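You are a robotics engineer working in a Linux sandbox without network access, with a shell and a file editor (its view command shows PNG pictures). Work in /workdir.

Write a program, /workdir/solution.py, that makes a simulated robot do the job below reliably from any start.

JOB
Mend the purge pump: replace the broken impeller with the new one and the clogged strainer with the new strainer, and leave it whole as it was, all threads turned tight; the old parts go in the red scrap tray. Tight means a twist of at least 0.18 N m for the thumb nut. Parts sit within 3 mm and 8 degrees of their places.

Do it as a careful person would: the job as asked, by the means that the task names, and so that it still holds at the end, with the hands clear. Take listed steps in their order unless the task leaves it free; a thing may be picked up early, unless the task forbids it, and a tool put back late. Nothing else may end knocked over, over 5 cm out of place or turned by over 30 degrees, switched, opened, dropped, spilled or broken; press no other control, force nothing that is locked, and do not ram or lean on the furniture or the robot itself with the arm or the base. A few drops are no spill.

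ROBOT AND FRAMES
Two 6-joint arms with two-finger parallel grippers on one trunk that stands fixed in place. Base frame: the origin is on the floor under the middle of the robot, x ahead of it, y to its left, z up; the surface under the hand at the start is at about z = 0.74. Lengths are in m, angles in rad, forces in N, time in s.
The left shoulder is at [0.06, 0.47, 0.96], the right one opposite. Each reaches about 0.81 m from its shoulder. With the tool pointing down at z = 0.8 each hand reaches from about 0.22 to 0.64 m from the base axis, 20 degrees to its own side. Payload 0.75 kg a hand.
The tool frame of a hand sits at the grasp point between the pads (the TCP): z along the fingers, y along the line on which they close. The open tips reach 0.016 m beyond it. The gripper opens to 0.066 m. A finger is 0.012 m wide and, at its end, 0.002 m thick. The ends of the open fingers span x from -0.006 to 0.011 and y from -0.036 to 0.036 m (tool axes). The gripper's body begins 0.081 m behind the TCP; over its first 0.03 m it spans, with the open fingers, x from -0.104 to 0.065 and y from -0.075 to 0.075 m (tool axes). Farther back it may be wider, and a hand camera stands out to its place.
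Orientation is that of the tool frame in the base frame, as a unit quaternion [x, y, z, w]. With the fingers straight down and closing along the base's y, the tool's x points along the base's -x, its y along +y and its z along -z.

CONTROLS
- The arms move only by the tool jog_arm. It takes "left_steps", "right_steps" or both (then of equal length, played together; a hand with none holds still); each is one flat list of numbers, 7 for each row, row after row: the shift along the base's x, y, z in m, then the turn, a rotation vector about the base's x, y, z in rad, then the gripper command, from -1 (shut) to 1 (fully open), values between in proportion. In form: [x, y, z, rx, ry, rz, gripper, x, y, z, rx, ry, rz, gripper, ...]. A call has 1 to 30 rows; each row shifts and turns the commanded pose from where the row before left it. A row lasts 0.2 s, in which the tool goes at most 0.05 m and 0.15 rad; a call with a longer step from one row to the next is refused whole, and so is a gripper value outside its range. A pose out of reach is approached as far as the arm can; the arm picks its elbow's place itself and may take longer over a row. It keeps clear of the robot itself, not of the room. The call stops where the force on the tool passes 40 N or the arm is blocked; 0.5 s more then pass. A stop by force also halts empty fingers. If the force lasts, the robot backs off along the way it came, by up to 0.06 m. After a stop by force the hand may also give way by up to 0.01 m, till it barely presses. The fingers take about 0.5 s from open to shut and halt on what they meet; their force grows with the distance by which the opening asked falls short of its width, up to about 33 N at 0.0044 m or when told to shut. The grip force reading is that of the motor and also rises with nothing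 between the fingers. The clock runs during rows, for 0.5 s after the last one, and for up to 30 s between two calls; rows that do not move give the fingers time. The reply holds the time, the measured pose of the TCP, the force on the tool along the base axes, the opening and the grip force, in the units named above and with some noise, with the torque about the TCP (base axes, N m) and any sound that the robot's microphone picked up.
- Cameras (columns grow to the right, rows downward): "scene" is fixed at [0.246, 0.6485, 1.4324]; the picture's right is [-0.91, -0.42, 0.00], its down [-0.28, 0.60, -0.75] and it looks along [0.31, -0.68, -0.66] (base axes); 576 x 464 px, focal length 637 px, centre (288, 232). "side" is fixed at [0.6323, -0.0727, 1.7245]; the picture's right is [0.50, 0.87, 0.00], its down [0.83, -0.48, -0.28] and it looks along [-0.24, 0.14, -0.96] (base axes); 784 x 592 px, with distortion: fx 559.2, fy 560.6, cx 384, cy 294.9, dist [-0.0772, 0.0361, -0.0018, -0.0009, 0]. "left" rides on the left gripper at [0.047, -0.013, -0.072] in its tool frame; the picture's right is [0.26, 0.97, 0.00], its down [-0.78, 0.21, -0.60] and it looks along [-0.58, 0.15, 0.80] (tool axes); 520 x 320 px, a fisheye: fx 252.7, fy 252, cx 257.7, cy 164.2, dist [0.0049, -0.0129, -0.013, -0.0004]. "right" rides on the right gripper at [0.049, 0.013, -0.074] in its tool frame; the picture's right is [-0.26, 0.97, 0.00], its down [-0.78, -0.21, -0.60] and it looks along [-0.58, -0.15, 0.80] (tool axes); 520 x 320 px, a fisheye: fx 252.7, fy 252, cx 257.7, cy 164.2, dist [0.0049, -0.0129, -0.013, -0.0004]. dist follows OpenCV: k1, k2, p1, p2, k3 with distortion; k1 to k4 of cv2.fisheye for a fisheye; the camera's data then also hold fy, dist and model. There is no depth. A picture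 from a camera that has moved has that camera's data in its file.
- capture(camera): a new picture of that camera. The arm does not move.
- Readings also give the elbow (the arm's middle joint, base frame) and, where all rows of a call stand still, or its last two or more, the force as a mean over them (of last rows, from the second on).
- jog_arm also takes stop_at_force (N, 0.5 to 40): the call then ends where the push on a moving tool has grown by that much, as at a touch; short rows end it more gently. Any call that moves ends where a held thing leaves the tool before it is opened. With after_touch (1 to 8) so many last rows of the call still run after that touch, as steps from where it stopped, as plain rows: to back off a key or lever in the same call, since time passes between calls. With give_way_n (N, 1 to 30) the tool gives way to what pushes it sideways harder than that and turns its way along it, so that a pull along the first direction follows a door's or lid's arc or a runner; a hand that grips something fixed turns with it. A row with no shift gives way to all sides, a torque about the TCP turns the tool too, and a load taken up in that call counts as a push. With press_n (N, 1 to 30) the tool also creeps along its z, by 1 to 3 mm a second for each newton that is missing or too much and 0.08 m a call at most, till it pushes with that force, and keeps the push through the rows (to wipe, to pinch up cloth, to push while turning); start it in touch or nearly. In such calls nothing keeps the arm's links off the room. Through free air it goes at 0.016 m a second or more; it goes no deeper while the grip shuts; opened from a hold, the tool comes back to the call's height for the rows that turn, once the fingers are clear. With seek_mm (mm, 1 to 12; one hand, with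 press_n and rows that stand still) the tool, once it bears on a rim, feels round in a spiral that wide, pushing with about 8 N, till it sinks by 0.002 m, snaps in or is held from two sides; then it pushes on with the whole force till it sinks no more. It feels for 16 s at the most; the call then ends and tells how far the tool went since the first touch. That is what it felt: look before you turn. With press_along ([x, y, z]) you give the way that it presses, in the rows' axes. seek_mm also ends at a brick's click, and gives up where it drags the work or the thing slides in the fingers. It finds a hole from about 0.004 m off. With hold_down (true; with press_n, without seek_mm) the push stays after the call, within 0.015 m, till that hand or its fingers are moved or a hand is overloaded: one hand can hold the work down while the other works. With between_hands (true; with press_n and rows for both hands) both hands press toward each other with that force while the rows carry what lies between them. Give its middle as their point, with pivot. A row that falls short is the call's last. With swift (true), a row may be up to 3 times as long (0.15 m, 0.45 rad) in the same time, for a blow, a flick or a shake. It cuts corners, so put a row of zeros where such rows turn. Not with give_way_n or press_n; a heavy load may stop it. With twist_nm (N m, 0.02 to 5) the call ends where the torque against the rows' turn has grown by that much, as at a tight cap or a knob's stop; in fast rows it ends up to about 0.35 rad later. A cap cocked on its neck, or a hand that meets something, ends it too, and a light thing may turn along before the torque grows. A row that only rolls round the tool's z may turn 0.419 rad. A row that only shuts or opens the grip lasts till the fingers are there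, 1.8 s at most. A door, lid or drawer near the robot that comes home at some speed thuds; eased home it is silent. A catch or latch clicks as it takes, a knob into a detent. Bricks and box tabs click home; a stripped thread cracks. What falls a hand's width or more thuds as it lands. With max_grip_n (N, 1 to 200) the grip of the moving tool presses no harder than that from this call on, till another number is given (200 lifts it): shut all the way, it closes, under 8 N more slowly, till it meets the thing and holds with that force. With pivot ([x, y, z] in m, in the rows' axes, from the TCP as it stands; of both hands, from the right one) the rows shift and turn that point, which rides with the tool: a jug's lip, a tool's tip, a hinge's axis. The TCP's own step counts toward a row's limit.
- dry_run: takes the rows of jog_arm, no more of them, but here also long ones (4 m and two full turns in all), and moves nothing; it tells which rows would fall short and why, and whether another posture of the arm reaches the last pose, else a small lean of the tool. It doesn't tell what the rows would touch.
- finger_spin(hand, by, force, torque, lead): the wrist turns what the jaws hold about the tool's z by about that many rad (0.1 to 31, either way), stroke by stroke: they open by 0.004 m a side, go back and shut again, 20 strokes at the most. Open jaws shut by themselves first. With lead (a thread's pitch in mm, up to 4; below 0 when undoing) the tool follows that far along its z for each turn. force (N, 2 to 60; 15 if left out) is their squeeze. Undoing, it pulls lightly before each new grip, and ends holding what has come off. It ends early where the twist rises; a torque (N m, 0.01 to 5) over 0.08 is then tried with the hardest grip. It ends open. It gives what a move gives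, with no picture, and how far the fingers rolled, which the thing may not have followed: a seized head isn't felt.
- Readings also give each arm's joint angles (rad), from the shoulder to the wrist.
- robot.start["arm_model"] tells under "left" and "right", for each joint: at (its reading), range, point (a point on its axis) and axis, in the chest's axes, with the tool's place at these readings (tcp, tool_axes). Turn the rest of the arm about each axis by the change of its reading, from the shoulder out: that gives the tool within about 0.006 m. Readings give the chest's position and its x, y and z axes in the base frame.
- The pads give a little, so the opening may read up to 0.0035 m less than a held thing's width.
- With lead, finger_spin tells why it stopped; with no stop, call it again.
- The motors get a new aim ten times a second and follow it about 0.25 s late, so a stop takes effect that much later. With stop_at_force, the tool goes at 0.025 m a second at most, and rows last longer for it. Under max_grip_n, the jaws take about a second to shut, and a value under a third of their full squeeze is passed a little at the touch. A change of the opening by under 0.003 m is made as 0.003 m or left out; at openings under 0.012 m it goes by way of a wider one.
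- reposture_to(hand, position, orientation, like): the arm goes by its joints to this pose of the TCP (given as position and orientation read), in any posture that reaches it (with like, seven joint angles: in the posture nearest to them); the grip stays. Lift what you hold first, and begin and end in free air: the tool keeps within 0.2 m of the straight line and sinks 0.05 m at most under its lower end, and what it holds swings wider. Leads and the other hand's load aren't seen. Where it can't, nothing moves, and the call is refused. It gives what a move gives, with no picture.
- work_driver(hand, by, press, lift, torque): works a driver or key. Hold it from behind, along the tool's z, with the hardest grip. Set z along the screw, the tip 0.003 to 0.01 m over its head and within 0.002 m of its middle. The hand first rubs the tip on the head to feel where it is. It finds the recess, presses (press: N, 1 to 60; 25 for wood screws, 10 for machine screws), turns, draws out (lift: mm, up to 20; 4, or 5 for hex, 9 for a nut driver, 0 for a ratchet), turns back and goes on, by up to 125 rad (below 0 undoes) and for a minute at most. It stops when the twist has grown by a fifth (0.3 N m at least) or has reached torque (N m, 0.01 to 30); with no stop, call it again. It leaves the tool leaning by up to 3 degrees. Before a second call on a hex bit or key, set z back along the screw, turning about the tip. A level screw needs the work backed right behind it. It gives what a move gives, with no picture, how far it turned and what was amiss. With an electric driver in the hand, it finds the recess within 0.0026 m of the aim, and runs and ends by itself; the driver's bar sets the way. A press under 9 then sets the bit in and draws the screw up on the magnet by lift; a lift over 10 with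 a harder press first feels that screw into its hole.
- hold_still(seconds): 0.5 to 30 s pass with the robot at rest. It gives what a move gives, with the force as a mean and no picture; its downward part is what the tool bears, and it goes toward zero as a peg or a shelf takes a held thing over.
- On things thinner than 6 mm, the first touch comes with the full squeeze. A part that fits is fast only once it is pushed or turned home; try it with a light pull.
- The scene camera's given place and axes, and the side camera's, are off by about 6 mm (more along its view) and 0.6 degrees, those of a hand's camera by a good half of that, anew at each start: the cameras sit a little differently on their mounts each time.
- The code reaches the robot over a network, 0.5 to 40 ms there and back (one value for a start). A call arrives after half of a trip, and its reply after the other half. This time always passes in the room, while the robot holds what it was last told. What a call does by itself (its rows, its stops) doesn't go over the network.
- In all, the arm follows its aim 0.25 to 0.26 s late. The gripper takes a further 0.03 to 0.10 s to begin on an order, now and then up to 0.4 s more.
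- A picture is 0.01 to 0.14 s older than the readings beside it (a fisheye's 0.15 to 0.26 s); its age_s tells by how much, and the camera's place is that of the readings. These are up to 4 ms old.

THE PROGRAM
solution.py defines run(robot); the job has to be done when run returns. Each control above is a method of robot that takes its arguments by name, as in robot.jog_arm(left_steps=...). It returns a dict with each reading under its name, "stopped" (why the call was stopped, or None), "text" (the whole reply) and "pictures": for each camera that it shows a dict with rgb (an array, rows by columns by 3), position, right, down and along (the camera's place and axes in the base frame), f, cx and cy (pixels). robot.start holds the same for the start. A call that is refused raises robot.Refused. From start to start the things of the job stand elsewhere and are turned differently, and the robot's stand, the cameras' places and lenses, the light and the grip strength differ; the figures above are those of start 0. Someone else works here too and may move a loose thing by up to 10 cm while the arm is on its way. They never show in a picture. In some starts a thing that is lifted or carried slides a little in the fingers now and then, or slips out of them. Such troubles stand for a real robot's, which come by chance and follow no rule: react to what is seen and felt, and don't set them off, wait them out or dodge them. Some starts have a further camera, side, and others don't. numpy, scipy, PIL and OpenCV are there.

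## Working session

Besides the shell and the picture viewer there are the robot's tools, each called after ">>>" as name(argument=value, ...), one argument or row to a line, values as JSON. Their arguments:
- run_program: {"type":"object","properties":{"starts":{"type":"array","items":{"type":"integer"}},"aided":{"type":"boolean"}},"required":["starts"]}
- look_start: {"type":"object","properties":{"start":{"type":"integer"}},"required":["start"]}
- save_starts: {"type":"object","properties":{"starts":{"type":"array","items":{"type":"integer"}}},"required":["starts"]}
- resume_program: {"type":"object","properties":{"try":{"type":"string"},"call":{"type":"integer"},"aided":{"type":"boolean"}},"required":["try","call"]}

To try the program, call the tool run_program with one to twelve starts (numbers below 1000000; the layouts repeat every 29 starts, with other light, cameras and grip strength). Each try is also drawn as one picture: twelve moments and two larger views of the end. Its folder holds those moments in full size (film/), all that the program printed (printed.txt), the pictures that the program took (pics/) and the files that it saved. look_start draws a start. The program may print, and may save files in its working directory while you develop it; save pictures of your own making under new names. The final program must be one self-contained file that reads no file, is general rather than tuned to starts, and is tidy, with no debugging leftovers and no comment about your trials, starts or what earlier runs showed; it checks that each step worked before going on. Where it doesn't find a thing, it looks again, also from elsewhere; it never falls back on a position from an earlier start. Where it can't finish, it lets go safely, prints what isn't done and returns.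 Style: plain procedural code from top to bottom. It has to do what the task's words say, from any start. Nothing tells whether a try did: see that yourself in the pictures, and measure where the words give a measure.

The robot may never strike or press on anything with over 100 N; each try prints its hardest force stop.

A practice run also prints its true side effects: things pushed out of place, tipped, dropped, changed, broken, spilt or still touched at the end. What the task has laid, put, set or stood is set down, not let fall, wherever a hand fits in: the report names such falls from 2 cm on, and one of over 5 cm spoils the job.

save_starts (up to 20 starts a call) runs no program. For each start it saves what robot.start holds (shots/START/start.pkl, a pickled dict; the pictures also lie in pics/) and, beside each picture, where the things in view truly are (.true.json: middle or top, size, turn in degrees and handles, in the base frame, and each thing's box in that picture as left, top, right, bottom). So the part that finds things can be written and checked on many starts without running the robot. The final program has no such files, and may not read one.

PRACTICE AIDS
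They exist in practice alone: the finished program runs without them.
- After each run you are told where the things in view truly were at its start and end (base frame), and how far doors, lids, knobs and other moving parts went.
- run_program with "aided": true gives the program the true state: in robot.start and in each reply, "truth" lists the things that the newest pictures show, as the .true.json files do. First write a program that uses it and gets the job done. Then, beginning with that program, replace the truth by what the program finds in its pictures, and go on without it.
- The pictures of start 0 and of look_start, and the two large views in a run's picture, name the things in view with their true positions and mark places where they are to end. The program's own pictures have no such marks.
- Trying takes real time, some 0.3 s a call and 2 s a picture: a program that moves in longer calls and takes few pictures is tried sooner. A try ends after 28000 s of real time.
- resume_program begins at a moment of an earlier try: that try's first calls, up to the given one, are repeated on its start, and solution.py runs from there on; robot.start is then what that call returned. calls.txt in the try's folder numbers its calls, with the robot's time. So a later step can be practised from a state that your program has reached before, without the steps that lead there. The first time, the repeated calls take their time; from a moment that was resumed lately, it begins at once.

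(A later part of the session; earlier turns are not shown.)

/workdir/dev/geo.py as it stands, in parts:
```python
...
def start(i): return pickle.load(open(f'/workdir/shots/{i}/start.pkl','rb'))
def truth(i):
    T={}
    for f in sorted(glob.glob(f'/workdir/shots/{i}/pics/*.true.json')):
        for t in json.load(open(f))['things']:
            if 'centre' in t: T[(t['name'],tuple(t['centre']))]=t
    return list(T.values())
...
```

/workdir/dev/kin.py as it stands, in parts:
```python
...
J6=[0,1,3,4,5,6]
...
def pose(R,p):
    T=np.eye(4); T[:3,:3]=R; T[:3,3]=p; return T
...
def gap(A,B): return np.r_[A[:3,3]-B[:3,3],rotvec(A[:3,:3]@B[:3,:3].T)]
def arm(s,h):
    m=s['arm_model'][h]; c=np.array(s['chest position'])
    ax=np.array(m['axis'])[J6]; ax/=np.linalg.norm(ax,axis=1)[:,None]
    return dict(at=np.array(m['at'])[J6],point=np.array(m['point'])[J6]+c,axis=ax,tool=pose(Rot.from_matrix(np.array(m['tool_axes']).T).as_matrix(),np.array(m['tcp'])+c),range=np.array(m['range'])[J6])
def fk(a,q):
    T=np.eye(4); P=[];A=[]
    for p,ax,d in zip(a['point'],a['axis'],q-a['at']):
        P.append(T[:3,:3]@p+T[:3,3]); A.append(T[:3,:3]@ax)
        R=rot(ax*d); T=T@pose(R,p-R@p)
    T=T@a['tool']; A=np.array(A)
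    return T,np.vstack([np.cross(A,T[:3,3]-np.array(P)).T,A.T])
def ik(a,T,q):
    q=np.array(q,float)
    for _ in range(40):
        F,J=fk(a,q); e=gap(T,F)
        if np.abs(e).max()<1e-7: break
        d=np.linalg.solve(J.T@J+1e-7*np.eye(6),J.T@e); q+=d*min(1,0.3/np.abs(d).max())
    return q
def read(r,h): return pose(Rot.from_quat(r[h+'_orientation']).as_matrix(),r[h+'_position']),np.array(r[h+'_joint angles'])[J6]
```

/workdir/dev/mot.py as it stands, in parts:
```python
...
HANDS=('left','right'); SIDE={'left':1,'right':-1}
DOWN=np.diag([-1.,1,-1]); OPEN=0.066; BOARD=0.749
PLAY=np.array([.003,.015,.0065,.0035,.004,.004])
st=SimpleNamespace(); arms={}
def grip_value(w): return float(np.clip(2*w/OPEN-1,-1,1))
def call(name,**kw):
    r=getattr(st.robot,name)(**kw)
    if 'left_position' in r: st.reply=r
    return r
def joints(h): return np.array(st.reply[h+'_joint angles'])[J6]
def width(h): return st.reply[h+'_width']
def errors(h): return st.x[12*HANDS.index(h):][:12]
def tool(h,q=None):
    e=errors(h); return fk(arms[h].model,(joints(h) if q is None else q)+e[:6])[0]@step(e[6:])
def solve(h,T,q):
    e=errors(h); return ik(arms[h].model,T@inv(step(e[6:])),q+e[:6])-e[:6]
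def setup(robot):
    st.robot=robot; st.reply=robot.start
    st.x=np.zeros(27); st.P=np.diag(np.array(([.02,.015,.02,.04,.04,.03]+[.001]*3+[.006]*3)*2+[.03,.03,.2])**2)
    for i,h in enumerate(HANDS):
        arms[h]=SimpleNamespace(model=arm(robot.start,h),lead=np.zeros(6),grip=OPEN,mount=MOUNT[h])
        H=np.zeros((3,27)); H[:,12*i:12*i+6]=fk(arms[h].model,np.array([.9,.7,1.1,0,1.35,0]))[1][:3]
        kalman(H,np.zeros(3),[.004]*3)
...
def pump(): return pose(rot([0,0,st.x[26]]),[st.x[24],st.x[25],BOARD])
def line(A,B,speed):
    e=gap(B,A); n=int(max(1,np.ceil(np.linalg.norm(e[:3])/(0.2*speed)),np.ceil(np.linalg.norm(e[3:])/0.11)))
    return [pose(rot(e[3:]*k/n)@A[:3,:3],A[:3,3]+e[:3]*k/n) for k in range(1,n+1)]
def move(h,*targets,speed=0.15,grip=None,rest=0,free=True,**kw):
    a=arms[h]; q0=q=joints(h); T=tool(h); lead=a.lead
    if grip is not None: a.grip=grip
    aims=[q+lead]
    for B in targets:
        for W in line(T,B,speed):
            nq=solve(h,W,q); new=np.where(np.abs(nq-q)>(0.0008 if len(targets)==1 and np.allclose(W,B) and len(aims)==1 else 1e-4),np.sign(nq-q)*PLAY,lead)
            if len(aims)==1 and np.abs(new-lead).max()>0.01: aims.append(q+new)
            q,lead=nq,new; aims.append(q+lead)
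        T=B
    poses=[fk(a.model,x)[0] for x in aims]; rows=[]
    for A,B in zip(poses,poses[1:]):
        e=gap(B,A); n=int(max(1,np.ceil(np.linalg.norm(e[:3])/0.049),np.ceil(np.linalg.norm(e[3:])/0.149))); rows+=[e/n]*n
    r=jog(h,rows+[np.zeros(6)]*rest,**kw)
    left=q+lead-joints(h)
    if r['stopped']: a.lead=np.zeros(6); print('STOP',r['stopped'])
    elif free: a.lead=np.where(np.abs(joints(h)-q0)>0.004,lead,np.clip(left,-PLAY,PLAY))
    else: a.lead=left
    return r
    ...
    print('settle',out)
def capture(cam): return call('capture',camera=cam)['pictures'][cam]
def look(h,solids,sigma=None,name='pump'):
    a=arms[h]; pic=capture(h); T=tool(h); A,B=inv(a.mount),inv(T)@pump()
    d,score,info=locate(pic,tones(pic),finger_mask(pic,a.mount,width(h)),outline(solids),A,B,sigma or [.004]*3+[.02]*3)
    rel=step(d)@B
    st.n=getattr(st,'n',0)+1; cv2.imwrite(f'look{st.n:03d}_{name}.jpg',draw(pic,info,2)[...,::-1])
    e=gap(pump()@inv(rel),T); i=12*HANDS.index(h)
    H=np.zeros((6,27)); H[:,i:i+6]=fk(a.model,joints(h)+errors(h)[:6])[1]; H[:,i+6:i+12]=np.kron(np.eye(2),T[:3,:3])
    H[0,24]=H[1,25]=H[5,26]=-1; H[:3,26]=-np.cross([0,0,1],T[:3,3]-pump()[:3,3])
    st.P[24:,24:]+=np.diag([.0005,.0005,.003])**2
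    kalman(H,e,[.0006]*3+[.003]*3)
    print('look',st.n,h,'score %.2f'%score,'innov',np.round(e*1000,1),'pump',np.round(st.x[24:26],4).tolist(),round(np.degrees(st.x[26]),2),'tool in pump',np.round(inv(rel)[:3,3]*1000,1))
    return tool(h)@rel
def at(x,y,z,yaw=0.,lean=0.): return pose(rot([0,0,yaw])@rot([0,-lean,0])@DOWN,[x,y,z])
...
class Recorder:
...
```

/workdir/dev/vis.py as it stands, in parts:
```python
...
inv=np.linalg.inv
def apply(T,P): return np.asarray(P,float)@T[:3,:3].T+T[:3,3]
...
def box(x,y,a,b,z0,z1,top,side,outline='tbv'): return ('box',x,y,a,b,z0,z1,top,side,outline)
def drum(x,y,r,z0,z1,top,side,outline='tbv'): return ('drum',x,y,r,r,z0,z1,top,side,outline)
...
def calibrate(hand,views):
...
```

View /workdir/v/a.png

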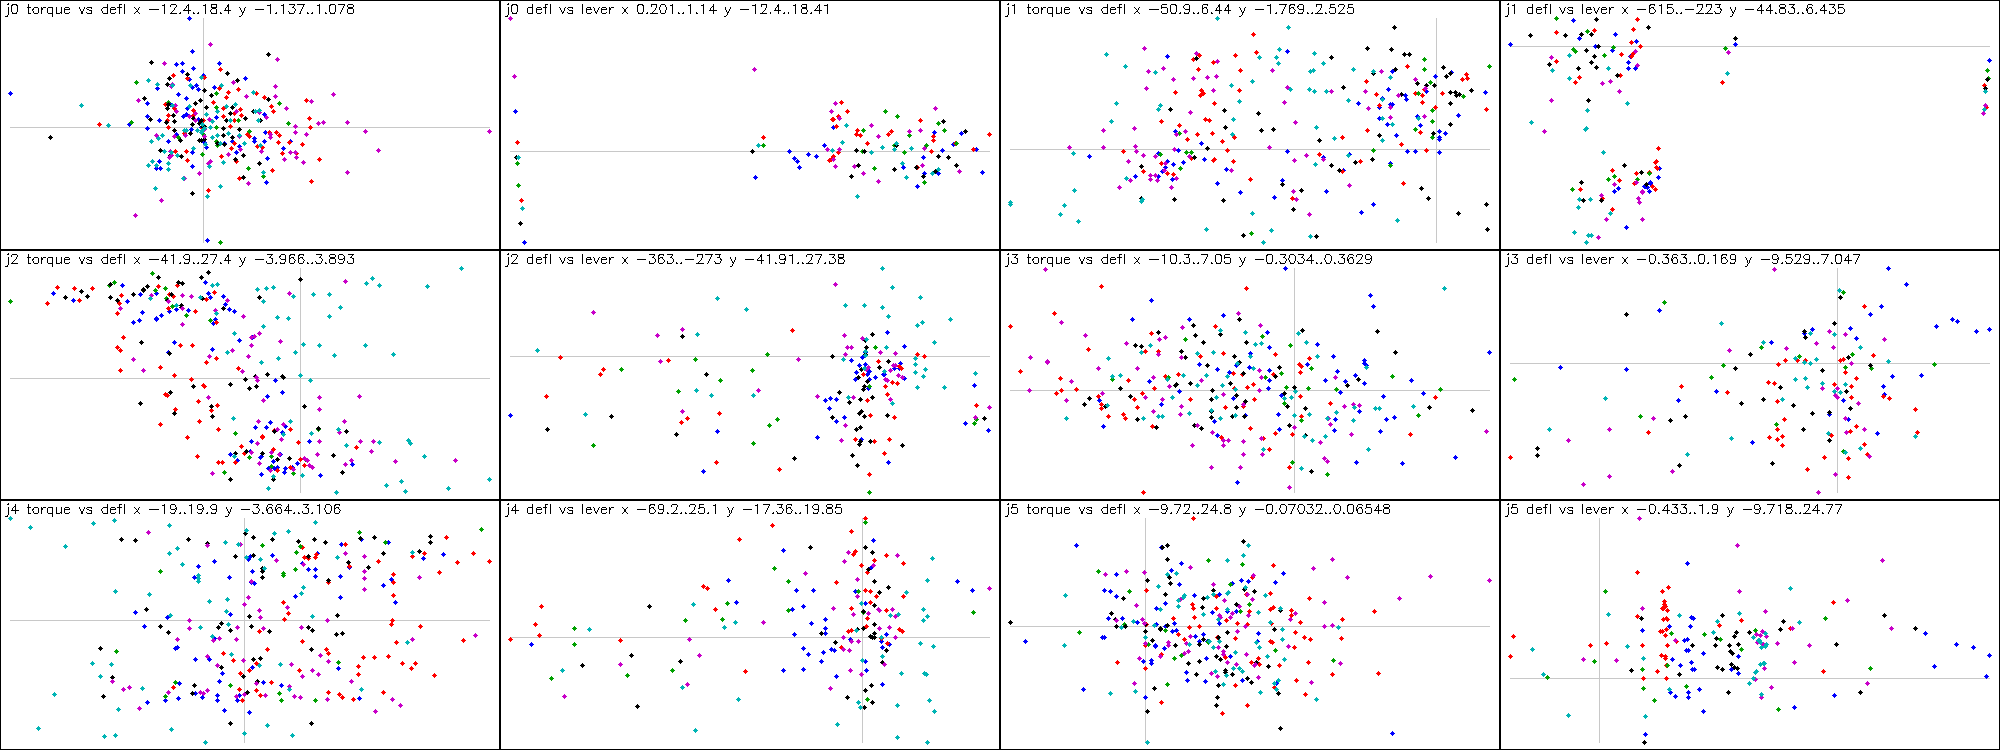

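```bash
cd /workdir/dev; python3 - <<'E'
import re
s=open('kin.py').read()
s=s.replace("""    return dict(at=np.array(m['at'])[J6],point=np.array(m['point'])[J6]+c,axis=ax,tool=pose(Rot.from_matrix(np.array(m['tool_axes']).T).as_matrix(),np.array(m['tcp'])+c),range=np.array(m['range'])[J6])""",
"""    T=pose(Rot.from_matrix(np.array(m['tool_axes']).T).as_matrix(),np.array(m['tcp'])+c); pt=np.array(m['point'])[J6]+c
    ax[5]=-T[:3,2]; pt[5]=T[:3,3]
    return dict(at=np.array(m['at'])[J6],point=pt,axis=ax,tool=T,range=np.array(m['range'])[J6])""")
open('kin.py','w').write(s)
s=open('mot.py').read()
a=s.index('def move('); b=s.index('def capture')
s=s[:a]+'''def send(h,aims,**kw):
    """aims: list of joint aims or (aim, grip)"""
    a=arms[h]; rows=[]
    for aim in aims:
        if isinstance(aim,tuple): aim,a.grip=aim
        if np.abs(aim-a.aim)[:5].max()<1e-9:
            e=np.r_[0,0,0,-fk(a.model,a.aim)[0][:3,2]*(aim-a.aim)[5]]; n=np.linalg.norm(e)/0.415
        else:
            e=gap(fk(a.model,aim)[0],fk(a.model,a.aim)[0]); n=max(np.linalg.norm(e[:3])/0.049,np.linalg.norm(e[3:])/0.149)
        n=int(max(1,np.ceil(n))); rows+=[[*(e/n),grip_value(a.grip)]]*n; a.aim=aim
    for k in range(0,len(rows),30):
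        r=call('jog_arm',**{h+'_steps':np.ravel(rows[k:k+30]).tolist()},**kw)
        if 'reach' in r['text']: print([l for l in r['text'].split('\\n') if 'reach' in l])
        if r['stopped']:
            print('STOP',r['stopped']); a.aim=joints(h); a.lead=np.clip(-SAG,-PLAY,PLAY); break
    return r
SAG=np.array([0,-.019,-.007,0,0,0])
def move(h,*targets,speed=0.15,grip=None,rest=0,free=True,**kw):
    a=arms[h]; q0=q=joints(h); T=tool(h); lead=a.lead; sag=a.aim-q-lead
    if grip is not None: a.grip=grip
    aims=[]
    for B in targets:
        for W in line(T,B,speed):
            nq=solve(h,W,q); new=np.where(np.abs(nq-q)>(0.0008 if len(targets)==1 and np.allclose(W,B) and not aims else 1e-4),np.sign(nq-q)*PLAY,lead)
            if not aims and np.abs(new-lead).max()>0.01: aims.append(q+sag+new)
            q,lead=nq,new; aims.append(q+sag+lead)
        T=B
    r=send(h,aims+aims[-1:]*rest,**kw)
    left=q+lead-joints(h)
    if r['stopped']: pass
    elif free: a.lead=np.where(np.abs(joints(h)-q0)>0.004,lead,np.clip(left,-PLAY,PLAY))
    else: a.lead=left
    return r
def jaws(h,w,**kw): return send(h,[(arms[h].aim,w)]*2,**kw)
def rolled(h,angle): return np.r_[arms[h].aim[:5],angle]
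def ease(h,lead):
    a=arms[h]; q=joints(h); send(h,[a.aim+lead-a.lead]); a.lead=lead+q-joints(h)
SLOP=np.array([.002,.002,.004,.0015,.002,.002])
def settle(h,T,tol=0.0005,tol_z=0.0015,tol_tilt=0.015,tol_yaw=0.03,tries=5):
    a=arms[h]; out=[]; scale=1/np.array([tol,tol,tol_z,tol_tilt,tol_tilt,tol_yaw])
    for k in range(tries+1):
        q=joints(h); e=gap(T,tool(h)); out.append(np.round(e*1000,1).tolist()); e=e*scale
        if k==tries or np.abs(e).max()<1: break
        J=fk(a.model,q+errors(h)[:6])[1]*scale[:,None]; best=None
        for pick in range(1,64):
            use=(pick>>np.arange(6))&1>0; dq=np.zeros(6); dq[use]=np.linalg.lstsq(J[:,use],e,rcond=None)[0]
            cost=((e-J@dq)**2).sum()+((J*SLOP*use*np.where(dq*a.lead<0,1.3,.7))**2).sum()*(k+1)/tries*.5
            if best is None or cost<best[0]: best=cost,dq
        dq=best[1]; lead=np.where(dq!=0,np.sign(dq)*PLAY,a.lead); dq=dq*0.85
        d=dq+lead-a.lead
        send(h,[a.aim+d/2,a.aim+d])
        a.lead=np.clip(q+dq+lead-joints(h),-PLAY,PLAY)
    print('settle',out)
'''+s[b:]
s=s.replace("        H=np.zeros((3,27));","        T,q=read(robot.start,h); arms[h].aim=ik(arms[h].model,pose(DOWN,T[:3,3]+[0,0,.0065]),q); arms[h].lead=np.clip(arms[h].aim-q-SAG,-PLAY,PLAY)\n        H=np.zeros((3,27));")
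s=s.replace("    return tool(h)@rel","    st.truth=st.robot.log[-1][2].get('truth'); st.pic=pic\n    return tool(h)@rel")
open('mot.py','w').write(s)
E
python3 -c "
import pickle;print({k:round(v,4) for k,v in pickle.load(open('p2.pkl','rb'))[0].items()})
from geo import *
for i in range(29):
    T=truth(i); g=lambda n:[t for t in T if t['name']==n]
    b=g('purge pump body')[0]; N=sorted([t['centre'][:2] for t in g('thumb nut')],key=lambda c:-c[1])
    print(i,b['centre'][:2],b['yaw'],'nutL %.3f nutR %.3f'%(np.hypot(N[0][0]-.06,N[0][1]-.47),np.hypot(N[-1][0]-.06,N[-1][1]+.47)),'imp',g('new impeller')[0]['centre'][:2],'str',g('new strainer')[0]['centre'][:2],'tray',g('red scrap tray')[0]['centre'][:2],'board',g('purge pump parts board')[0]['centre'][:2],g('purge pump parts board')[0]['yaw'])
"

```

```text
{'pa': np.float64(0.0914), 'pb': np.float64(0.0544), 'pz': np.float64(0.0072), 'ba': np.float64(0.0795), 'bb': np.float64(0.0284), 'bz': np.float64(0.0455), 'cz0': np.float64(0.069), 'cz': 0.074, 'ca': np.float64(0.0799), 'cb': np.float64(0.0271), 'd1x': np.float64(-0.022), 'd1r': np.float64(0.0133), 'd1t': np.float64(0.0115), 'd1z': np.float64(0.089), 'd2x': np.float64(0.029), 'd2r': np.float64(0.0174), 'd2t': np.float64(0.0156), 'd2z': np.float64(0.089), 'nx': 0.066, 'nr': np.float64(0.013), 'nz0': np.float64(0.0817), 'nz': np.float64(0.0925), 'hr': np.float64(0.0028), 'pz0': np.float64(0.0042)}
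0 [0.377, 0.006] -70.0 nutL 0.499 nutR 0.535 imp [0.442, 0.201] str [0.416, -0.16] tray [0.557, -0.109] board [0.43, -0.02] -90.0
1 [0.417, 0.065] -51.0 nutL 0.474 nutR 0.626 imp [0.467, 0.254] str [0.413, 0.226] tray [0.5, -0.155] board [0.43, 0.08] -90.0
2 [0.349, -0.078] -76.0 nutL 0.556 nutR 0.448 imp [0.485, 0.022] str [0.371, 0.106] tray [0.524, -0.115] board [0.43, -0.07] -90.0
3 [0.388, 0.005] -72.0 nutL 0.506 nutR 0.539 imp [0.521, 0.227] str [0.373, 0.224] tray [0.5, -0.205] board [0.43, 0.03] -90.0
4 [0.397, -0.006] -97.0 nutL 0.536 nutR 0.517 imp [0.547, 0.239] str [0.339, 0.178] tray [0.5, -0.205] board [0.43, 0.03] -90.0
5 [0.398, 0.094] -96.0 nutL 0.464 nutR 0.598 imp [0.541, 0.189] str [0.38, 0.256] tray [0.5, -0.155] board [0.43, 0.08] -90.0
6 [0.447, -0.056] -99.0 nutL 0.608 nutR 0.514 imp [0.492, 0.152] str [0.33, 0.142] tray [0.5, -0.305] board [0.43, -0.07] -90.0
7 [0.438, 0.047] -94.0 nutL 0.524 nutR 0.585 imp [0.568, 0.121] str [0.412, 0.285] tray [0.5, -0.155] board [0.43, 0.08] -90.0
8 [0.458, -0.02] -95.0 nutL 0.585 nutR 0.549 imp [0.622, 0.1] str [0.429, 0.226] tray [0.55, -0.205] board [0.48, 0.03] -90.0
9 [0.442, -0.044] -76.0 nutL 0.580 nutR 0.538 imp [0.577, -0.013] str [0.436, 0.181] tray [0.55, -0.255] board [0.48, -0.02] -90.0
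10 [0.42, 0.0] -83.0 nutL 0.536 nutR 0.547 imp [0.512, 0.153] str [0.369, 0.147] tray [0.5, -0.205] board [0.43, 0.03] -90.0
11 [0.407, 0.0] -71.0 nutL 0.522 nutR 0.549 imp [0.562, 0.057] str [0.394, 0.179] tray [0.499, -0.256] board [0.431, -0.02] -90.0
12 [0.424, 0.036] -46.0 nutL 0.501 nutR 0.615 imp [0.51, 0.279] str [0.293, 0.079] tray [0.45, -0.155] board [0.38, 0.08] -90.0
13 [0.465, -0.025] -84.0 nutL 0.586 nutR 0.560 imp [0.525, 0.12] str [0.389, 0.152] tray [0.5, -0.205] board [0.43, 0.03] -90.0
14 [0.375, 0.033] -89.0 nutL 0.486 nutR 0.539 imp [0.5, 0.053] str [0.359, 0.212] tray [0.503, -0.154] board [0.431, 0.08] -89.0
15 [0.445, -0.005] -81.0 nutL 0.555 nutR 0.562 imp [0.586, 0.155] str [0.362, 0.158] tray [0.55, -0.255] board [0.48, -0.02] -90.0
16 [0.406, 0.012] -114.0 nutL 0.545 nutR 0.529 imp [0.572, 0.018] str [0.372, 0.196] tray [0.5, -0.205] board [0.43, 0.03] -90.0
17 [0.446, -0.041] -86.0 nutL 0.586 nutR 0.534 imp [0.469, 0.212] str [0.405, 0.175] tray [0.5, -0.255] board [0.43, -0.02] -90.0
18 [0.439, -0.06] -120.0 nutL 0.627 nutR 0.494 imp [0.534, 0.21] str [0.471, 0.106] tray [0.55, -0.255] board [0.48, -0.02] -90.0
19 [0.316, -0.088] -80.0 nutL 0.550 nutR 0.415 imp [0.476, 0.102] str [0.36, 0.045] tray [0.487, -0.066] board [0.38, -0.12] -90.0
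20 [0.461, 0.065] -89.0 nutL 0.524 nutR 0.618 imp [0.518, 0.291] str [0.441, 0.212] tray [0.6, -0.205] board [0.53, 0.03] -90.0
21 [0.471, 0.042] -90.0 nutL 0.548 nutR 0.606 imp [0.617, 0.235] str [0.457, 0.173] tray [0.55, -0.155] board [0.48, 0.08] -90.0
22 [0.438, 0.02] -92.0 nutL 0.541 nutR 0.567 imp [0.583, 0.165] str [0.386, 0.242] tray [0.5, -0.205] board [0.43, 0.03] -90.0
23 [0.475, 0.04] -64.0 nutL 0.535 nutR 0.633 imp [0.586, 0.265] str [0.383, 0.194] tray [0.55, -0.205] board [0.48, 0.03] -90.0
24 [0.376, 0.003] -52.0 nutL 0.498 nutR 0.553 imp [0.441, 0.173] str [0.405, 0.244] tray [0.492, -0.207] board [0.426, 0.03] -91.0
25 [0.406, -0.014] -53.0 nutL 0.529 nutR 0.558 imp [0.569, 0.058] str [0.413, 0.174] tray [0.5, -0.255] board [0.43, -0.02] -90.0
26 [0.439, -0.008] -56.0 nutL 0.545 nutR 0.582 imp [0.572, 0.111] str [0.352, 0.161] tray [0.486, -0.207] board [0.417, 0.028] -90.0
27 [0.451, -0.107] -90.0 nutL 0.643 nutR 0.491 imp [0.553, 0.118] str [0.391, 0.154] tray [0.5, -0.305] board [0.43, -0.07] -90.0
28 [0.472, 0.046] -74.0 nutL 0.534 nutR 0.625 imp [0.407, 0.267] str [0.36, 0.162] tray [0.5, -0.205] board [0.43, 0.03] -90.0
```

```bash
cd /workdir; cat > dev/shapes.py <<'E'
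from vis import *
NUTX=.066
def body():
    return [box(0,0,.0914,.0544,.0042,.0072,'plate','plate','tb'),box(0,0,.0795,.0284,.0455,.069,'blue','blue','bv'),
       drum(-.022,0,.024,0,.0455,'any','any',''),drum(.028,0,.016,0,.0455,'blue','blue',''),box(-.022,.04,.006,.014,.05,.063,'any','any',''),box(.022,.04,.006,.014,.05,.063,'any','any','')]
def cover():
    return [box(0,0,.08,.027,.069,.074,'grey','shade','t'),drum(-.022,0,.0133,.074,.0875,'grey','shade','bv'),drum(-.022,0,.0115,.074,.089,'grey','shade','t'),drum(.029,0,.0174,.074,.0875,'grey','shade','bv'),drum(.029,0,.0156,.074,.089,'grey','shade','t')]
def nut(x,up=0.): return [drum(x,0,.013,.0817+up,.0925+up,'brass','knurl'),drum(x,0,.0028,.0817+up,.09251+up,'dark','dark','t')]
E
cat > solution.py <<'E'
import sys,time; sys.path.insert(0,'/workdir/dev')
from mot import *
from shapes import *
def run(robot):
    robot=Recorder(robot); t=time.time()
    sys.stdout=open('out.txt','w',1)
    try: main(robot)
    finally: pickle.dump((robot.start,robot.log,{k:v for k,v in vars(st).items() if k!='robot'},arms),open('log.pkl','wb')); print('real',time.time()-t)
def mark(tag):
    pickle.dump(({k:v for k,v in vars(st).items() if k!='robot'},arms),open(f'state{len(st.robot.log)}.pkl','wb')); print('MARK',tag,len(st.robot.log))
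def show(h,tag):
    r=st.reply; print('  ',len(st.robot.log),tag,r['time'],'tool',np.round((inv(pump())@tool(h))[:3,3]*1000,1),'q5',joints(h)[5],'defl',np.round((arms[h].aim-joints(h))*1000).astype(int),'w',width(h),r[h+'_gripper_force'],'F',r[h+'_wrist_force'],'M',r[h+'_ft_torque'][2],r['stopped'] or '',[l for l in r['text'].split('\n') if 'sound' in l or 'heard' in l] or '')
def tr():
    print('   T',[(t['name'][:9],t['centre'],t['yaw'],t['tilt']) for t in st.truth if t['name'] in('thumb nut','purge pump body')])
def scene(): return body()+cover()+[s for k,u in st.up.items() if u is not None for s in nut(k*NUTX,u)]
def yaw_of(T): return np.arctan2(-T[1,0],-T[0,0])
def wrap(a,p=2*np.pi): return (a+p/2)%p-p/2
def spot(h,r):
    best=None; B=st.board
    for x in np.arange(B[0]-.17+r,B[0]+.17-r,.01):
        for y in np.arange(B[1]-.317+r,B[1]+.317-r,.01):
            d=np.hypot(x-.06,y-.47*SIDE[h])
            c=min(np.hypot(x-a,y-b)-k for a,b,k in st.taken)
            if .3<d<.57 and (best is None or c>best[0]): best=c,x,y
    st.taken.append((*best[1:],r)); print('spot',best); return best[1:]
def unscrew(h,k):
    a=arms[h]
    move(h,at(.38,st.x[25]+SIDE[h]*.17,.92),rest=1); V=[]
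    for w in (OPEN,.02):
        jaws(h,w); V.append((capture(h),width(h)))
    a.mount=calibrate(h,V)
    move(h,pump()@at(k*.04,-.03,.17,np.pi/2),grip=OPEN,rest=1); look(h,scene(),[.008]*3+[.05]*3)
    yaw=np.pi/2 if k<0 else np.pi-.8
    move(h,pump()@at(k*NUTX,0,.125,yaw),grip=.036,rest=1); W=look(h,scene())
    move(h,W@at(k*NUTX,0,.116,yaw)); settle(h,W@at(k*NUTX,0,.116,yaw))
    move(h,W@at(k*NUTX,0,.099,yaw),speed=.03,grip=.034); settle(h,W@at(k*NUTX,0,.099,yaw)); W=look(h,scene())
    settle(h,W@at(k*NUTX,0,.099,yaw))
    show(h,'start'); mark('on nut'); turned=0; home=a.aim[5]; checked=0
    while turned<16*2*np.pi:
        wide=k<0 or st.up[k]>.0075
        lo,hi=(-2.9,2.9) if wide else (home,home+1.6)
        for j in range(1 if wide else 3):
            send(h,[rolled(h,lo)]); jaws(h,0.0); show(h,'shut')
            send(h,[rolled(h,hi)]); show(h,'turned'); turned+=hi-lo
            if turned>5.5*2*np.pi and (wide or j==2):
                aim,lead=a.aim,a.lead; T=tool(h); U=T.copy(); U[2,3]+=.007
                move(h,U,speed=.02,free=False); show(h,'pull')
                if tool(h)[2,3]-T[2,3]>.0035:
                    U[2,3]+=.006; move(h,U,speed=.02,free=False); show(h,'pull more'); look(h,scene()); tr()
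                    if tool(h)[2,3]-T[2,3]>.011: print('OFF',turned/2/np.pi); return True
                send(h,[aim]); a.lead=lead; show(h,'eased')
            jaws(h,.038 if wide else .034)
        send(h,[rolled(h,home)]*2)
        W=look(h,scene()); tr()
        st.up[k]=min(st.truth,key=lambda t:np.linalg.norm(np.array(t.get('centre',[0,0,0]))-apply(W,[k*NUTX,0,.085])))['centre'][2]-.8325
        print('turns',turned/2/np.pi,'up',st.up[k])
        settle(h,W@at(k*NUTX,0,.099+st.up[k],yaw),tol=.0008,tol_z=.002,tol_yaw=.1,tries=3)
def main(robot):
    setup(robot); T=robot.start['truth']; get=lambda n:[t for t in T if t['name']==n and 'centre' in t][0]
    b=get('purge pump body'); st.x[24:]=*b['centre'][:2],np.radians(b['yaw']); st.up={-1:0.,1:0.}
    st.board=get('purge pump parts board')['centre']; st.taken=[(*get(n)['centre'][:2],r) for n,r in(('purge pump body',.11),('new impeller',.021),('new strainer',.012),('red scrap tray',.085))]
    st.first=T; st.spots={}
    for h in HANDS: move(h,at(.28,.42*SIDE[h],1.0))
    for h,k in (('left',-1),('right',1))[::1 if b['yaw']>-78 else -1]:
        if not unscrew(h,k): return
        st.up[k]=None; U=tool(h); U[2,3]+=.04; move(h,U,speed=.04); capture(h); mark('nut off')
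        x,y=st.spots[k]=spot(h,.03); yaw=np.arctan2(y-.47*SIDE[h],x-.06)
        send(h,[rolled(h,0)]); move(h,at(x,y,.9,yaw),at(x,y,.79,yaw),rest=1); capture(h)
        move(h,at(x,y,.749+.025-.003,yaw),speed=.02,free=False); show(h,'down'); capture(h)
        jaws(h,.05); arms[h].lead=np.clip(arms[h].lead,-PLAY,PLAY); move(h,at(x,y,.82,yaw),rest=1); capture(h); move(h,at(x,y,.9,yaw),at(.28,.42*SIDE[h],1.0)); mark('nut down')
    capture('scene'); mark('both off')
E
```

```text
(no output)
```

>>> run_program(
  starts=[0,2,14,19],
  aided=true,
)

```text
start 0: the program ran to its end; ended at 473 s after 333 calls; force stops 0; side effects: pp nut0 on the floor; picture: runs/007_start0/film.png
truly, at the start (base frame, m): purge pump body middle [0.377, 0.006, 0.793], turned -70.0 degrees; new impeller middle [0.442, 0.201, 0.762], turned -112.0 degrees; new strainer middle [0.416, -0.16, 0.763], turned -87.0 degrees; pump cover middle [0.377, 0.006, 0.826], turned -70.0 degrees; thumb nut middle [0.355, 0.068, 0.832], turned -70.0 degrees; thumb nut middle [0.399, -0.056, 0.832], turned -70.0 degrees; red scrap tray top [0.557, -0.109, 0.753], turned 28.0 degrees; purge pump parts board middle [0.43, -0.02, 0.744], turned -90.0 degrees; red scrap tray middle [0.557, -0.109, 0.761], turned 28.0 degrees; folded teal t-shirt middle [0.373, -0.458, 0.771], turned -89.0 degrees; folded teal t-shirt middle [0.367, -0.452, 0.75], turned -91.0 degrees; red long-sleeved top middle [0.5, 0.398, 0.768], its own corners (two of the hem, then the upper outer ends) [[0.513, 0.314, 0.744], [0.469, 0.323, 0.741], [0.427, 0.402, 0.755], [0.498, 0.458, 0.755]], the middle of its top edge [0.419, 0.419, 0.753], 15% lying open
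truly, at the end (base frame, m): purge pump body middle [0.385, 0.037, 0.793], turned -88.0 degrees; new impeller middle [0.459, 0.232, 0.762], turned -112.0 degrees; new strainer middle [0.43, -0.129, 0.763], turned -88.0 degrees; pump cover middle [0.386, 0.037, 0.826], turned -89.0 degrees; thumb nut middle [-0.883, 1.902, 0.013], turned -65.0 degrees; thumb nut middle [0.387, -0.029, 0.833], turned 48.0 degrees; red scrap tray top [0.572, -0.079, 0.753], turned 28.0 degrees; purge pump parts board middle [0.445, 0.011, 0.744], turned -90.0 degrees; red scrap tray middle [0.572, -0.079, 0.761], turned 28.0 degrees; red long-sleeved top middle [0.501, 0.401, 0.768], its own corners (two of the hem, then the upper outer ends) [[0.52, 0.329, 0.742], [0.474, 0.33, 0.741], [0.427, 0.403, 0.755], [0.498, 0.459, 0.754]], the middle of its top edge [0.418, 0.42, 0.753], 15% lying open; folded teal t-shirt middle [0.376, -0.469, 0.771], turned -90.0 degrees; folded teal t-shirt middle [0.37, -0.464, 0.75], turned -92.0 degrees; yellow t-shirt middle [0.594, -0.445, 0.768], its own corners (two of the hem, then the upper outer ends) [[0.642, -0.465, 0.742], [0.576, -0.459, 0.741], [0.508, -0.465, 0.741], [0.66, -0.407, 0.741]], the middle of its top edge [0.539, -0.43, 0.762], 20% lying open

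start 2: the program ran to its end; ended at 402 s after 295 calls; force stops 0; side effects: none; picture: runs/007_start2/film.png
truly, at the start (base frame, m): purge pump body middle [0.349, -0.078, 0.793], turned -76.0 degrees; new impeller middle [0.485, 0.022, 0.762], turned 127.0 degrees; new strainer middle [0.371, 0.106, 0.763], turned -143.0 degrees; pump cover middle [0.349, -0.078, 0.826], turned -76.0 degrees; thumb nut middle [0.333, -0.014, 0.832], turned -76.0 degrees; thumb nut middle [0.365, -0.142, 0.832], turned -76.0 degrees; red scrap tray top [0.524, -0.115, 0.753], turned 88.0 degrees; purge pump parts board middle [0.43, -0.07, 0.744], turned -90.0 degrees; red scrap tray middle [0.524, -0.115, 0.761], turned 88.0 degrees; folded teal t-shirt middle [0.373, -0.508, 0.771], turned -89.0 degrees; folded teal t-shirt middle [0.367, -0.502, 0.75], turned -91.0 degrees; red long-sleeved top middle [0.5, 0.348, 0.768], its own corners (two of the hem, then the upper outer ends) [[0.513, 0.264, 0.744], [0.469, 0.273, 0.741], [0.427, 0.352, 0.755], [0.498, 0.408, 0.755]], the middle of its top edge [0.419, 0.369, 0.753], 15% lying open
truly, at the end (base frame, m): purge pump body middle [0.343, -0.043, 0.793], turned -70.0 degrees; new impeller middle [0.486, 0.046, 0.762], turned 128.0 degrees; new strainer middle [0.371, 0.129, 0.763], turned -142.0 degrees; pump cover middle [0.343, -0.043, 0.826], turned -71.0 degrees; thumb nut middle [0.321, 0.019, 0.838], turned 34.0 degrees; thumb nut middle [0.365, -0.105, 0.833], turned 87.0 degrees; red scrap tray top [0.526, -0.091, 0.753], turned 88.0 degrees; purge pump parts board middle [0.432, -0.046, 0.744], turned -90.0 degrees; red scrap tray middle [0.526, -0.091, 0.761], turned 88.0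 degrees; folded teal t-shirt middle [0.373, -0.508, 0.771], turned -89.0 degrees; folded teal t-shirt middle [0.367, -0.502, 0.75], turned -91.0 degrees; red long-sleeved top middle [0.499, 0.349, 0.768], its own corners (two of the hem, then the upper outer ends) [[0.508, 0.272, 0.744], [0.468, 0.274, 0.741], [0.427, 0.353, 0.755], [0.498, 0.408, 0.755]], the middle of its top edge [0.418, 0.37, 0.753], 15% lying open; yellow t-shirt middle [0.594, -0.495, 0.769], its own corners (two of the hem, then the upper outer ends) [[0.642, -0.515, 0.742], [0.576, -0.509, 0.741], [0.508, -0.515, 0.741], [0.659, -0.457, 0.741]], the middle of its top edge [0.539, -0.48, 0.762], 20% lying open

start 14: the program ran to its end; ended at 400 s after 253 calls; force stops 4, the hardest at 44 N; side effects: none; picture: runs/007_start14/film.png
truly, at the start (base frame, m): purge pump body middle [0.375, 0.033, 0.793], turned -89.0 degrees; new impeller middle [0.5, 0.053, 0.762], turned 20.0 degrees; new strainer middle [0.359, 0.212, 0.763], turned 86.0 degrees; pump cover middle [0.375, 0.033, 0.826], turned -89.0 degrees; thumb nut middle [0.374, 0.099, 0.832], turned -89.0 degrees; thumb nut middle [0.376, -0.033, 0.832], turned -89.0 degrees; red scrap tray top [0.503, -0.154, 0.753], turned -89.0 degrees; purge pump parts board middle [0.431, 0.08, 0.744], turned -89.0 degrees; red scrap tray middle [0.503, -0.154, 0.761], turned -89.0 degrees; folded teal t-shirt middle [0.373, -0.358, 0.771], turned -89.0 degrees; folded teal t-shirt middle [0.367, -0.353, 0.75], turned -91.0 degrees; red long-sleeved top middle [0.5, 0.498, 0.768], its own corners (two of the hem, then the upper outer ends) [[0.513, 0.414, 0.744], [0.469, 0.423, 0.741], [0.427, 0.502, 0.755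], [0.498, 0.558, 0.755]], the middle of its top edge [0.419, 0.519, 0.753], 15% lying open; purge pump leaflet middle [0.787, 0.093, 0.873], turned -74.0 degrees
truly, at the end (base frame, m): purge pump body middle [0.387, -0.099, 0.793], turned 165.0 degrees; new impeller middle [0.526, -0.059, 0.762], turned 25.0 degrees; new strainer middle [0.359, 0.186, 0.763], turned 82.0 degrees; pump cover middle [0.387, -0.1, 0.826], turned 166.0 degrees; thumb nut middle [0.451, -0.116, 0.832], turned 166.0 degrees; thumb nut middle [0.323, -0.082, 0.833], turned -98.0 degrees; red scrap tray top [0.504, -0.227, 0.753], turned -64.0 degrees; folded teal t-shirt middle [0.369, -0.368, 0.771], turned -92.0 degrees; folded teal t-shirt middle [0.364, -0.36, 0.75], turned -94.0 degrees; red long-sleeved top middle [0.5, 0.498, 0.768], its own corners (two of the hem, then the upper outer ends) [[0.513, 0.414, 0.743], [0.469, 0.423, 0.741], [0.427, 0.502, 0.755], [0.498, 0.558, 0.755]], the middle of its top edge [0.419, 0.519, 0.753], 15% lying open; red scrap tray middle [0.504, -0.227, 0.761], turned -64.0 degrees; yellow t-shirt middle [0.593, -0.346, 0.768], its own corners (two of the hem, then the upper outer ends) [[0.642, -0.365, 0.742], [0.576, -0.36, 0.741], [0.508, -0.366, 0.741], [0.659, -0.307, 0.741]], the middle of its top edge [0.538, -0.331, 0.762], 19% lying open

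start 19: the program ran to its end; ended at 433 s after 299 calls; force stops 0; side effects: none; picture: runs/007_start19/film.png
truly, at the start (base frame, m): purge pump body middle [0.316, -0.088, 0.793], turned -80.0 degrees; new impeller middle [0.476, 0.102, 0.762], turned -95.0 degrees; new strainer middle [0.36, 0.045, 0.763], turned -90.0 degrees; pump cover middle [0.316, -0.088, 0.826], turned -80.0 degrees; thumb nut middle [0.304, -0.023, 0.832], turned -80.0 degrees; thumb nut middle [0.328, -0.153, 0.832], turned -80.0 degrees; red scrap tray top [0.487, -0.066, 0.753], turned 92.0 degrees; red long-sleeved top middle [0.45, 0.298, 0.768], its own corners (two of the hem, then the upper outer ends) [[0.463, 0.214, 0.744], [0.419, 0.223, 0.741], [0.377, 0.302, 0.755], [0.448, 0.358, 0.755]], the middle of its top edge [0.369, 0.319, 0.753], 15% lying open; purge pump parts board middle [0.38, -0.12, 0.744], turned -90.0 degrees; red scrap tray middle [0.487, -0.066, 0.761], turned 92.0 degrees
truly, at the end (base frame, m): purge pump body middle [0.315, -0.071, 0.793], turned -79.0 degrees; new impeller middle [0.483, 0.119, 0.762], turned -95.0 degrees; new strainer middle [0.368, 0.062, 0.763], turned -90.0 degrees; pump cover middle [0.315, -0.071, 0.826], turned -79.0 degrees; thumb nut middle [0.303, -0.006, 0.838], turned -3.0 degrees; thumb nut middle [0.327, -0.136, 0.832], turned -86.0 degrees; red scrap tray top [0.495, -0.049, 0.753], turned 93.0 degrees; purge pump parts board middle [0.388, -0.103, 0.744], turned -90.0 degrees; red scrap tray middle [0.495, -0.049, 0.761], turned 93.0 degrees; red long-sleeved top middle [0.45, 0.298, 0.768], its own corners (two of the hem, then the upper outer ends) [[0.464, 0.217, 0.742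], [0.419, 0.223, 0.741], [0.377, 0.302, 0.755], [0.448, 0.358, 0.755]], the middle of its top edge [0.369, 0.319, 0.753], 15% lying open; folded teal t-shirt middle [0.323, -0.558, 0.771], turned -89.0 degrees; folded teal t-shirt middle [0.316, -0.553, 0.75], turned -91.0 degrees; yellow t-shirt middle [0.543, -0.545, 0.769], its own corners (two of the hem, then the upper outer ends) [[0.592, -0.565, 0.742], [0.526, -0.56, 0.741], [0.458, -0.565, 0.741], [0.609, -0.507, 0.741]], the middle of its top edge [0.489, -0.53, 0.762], 20% lying open
```

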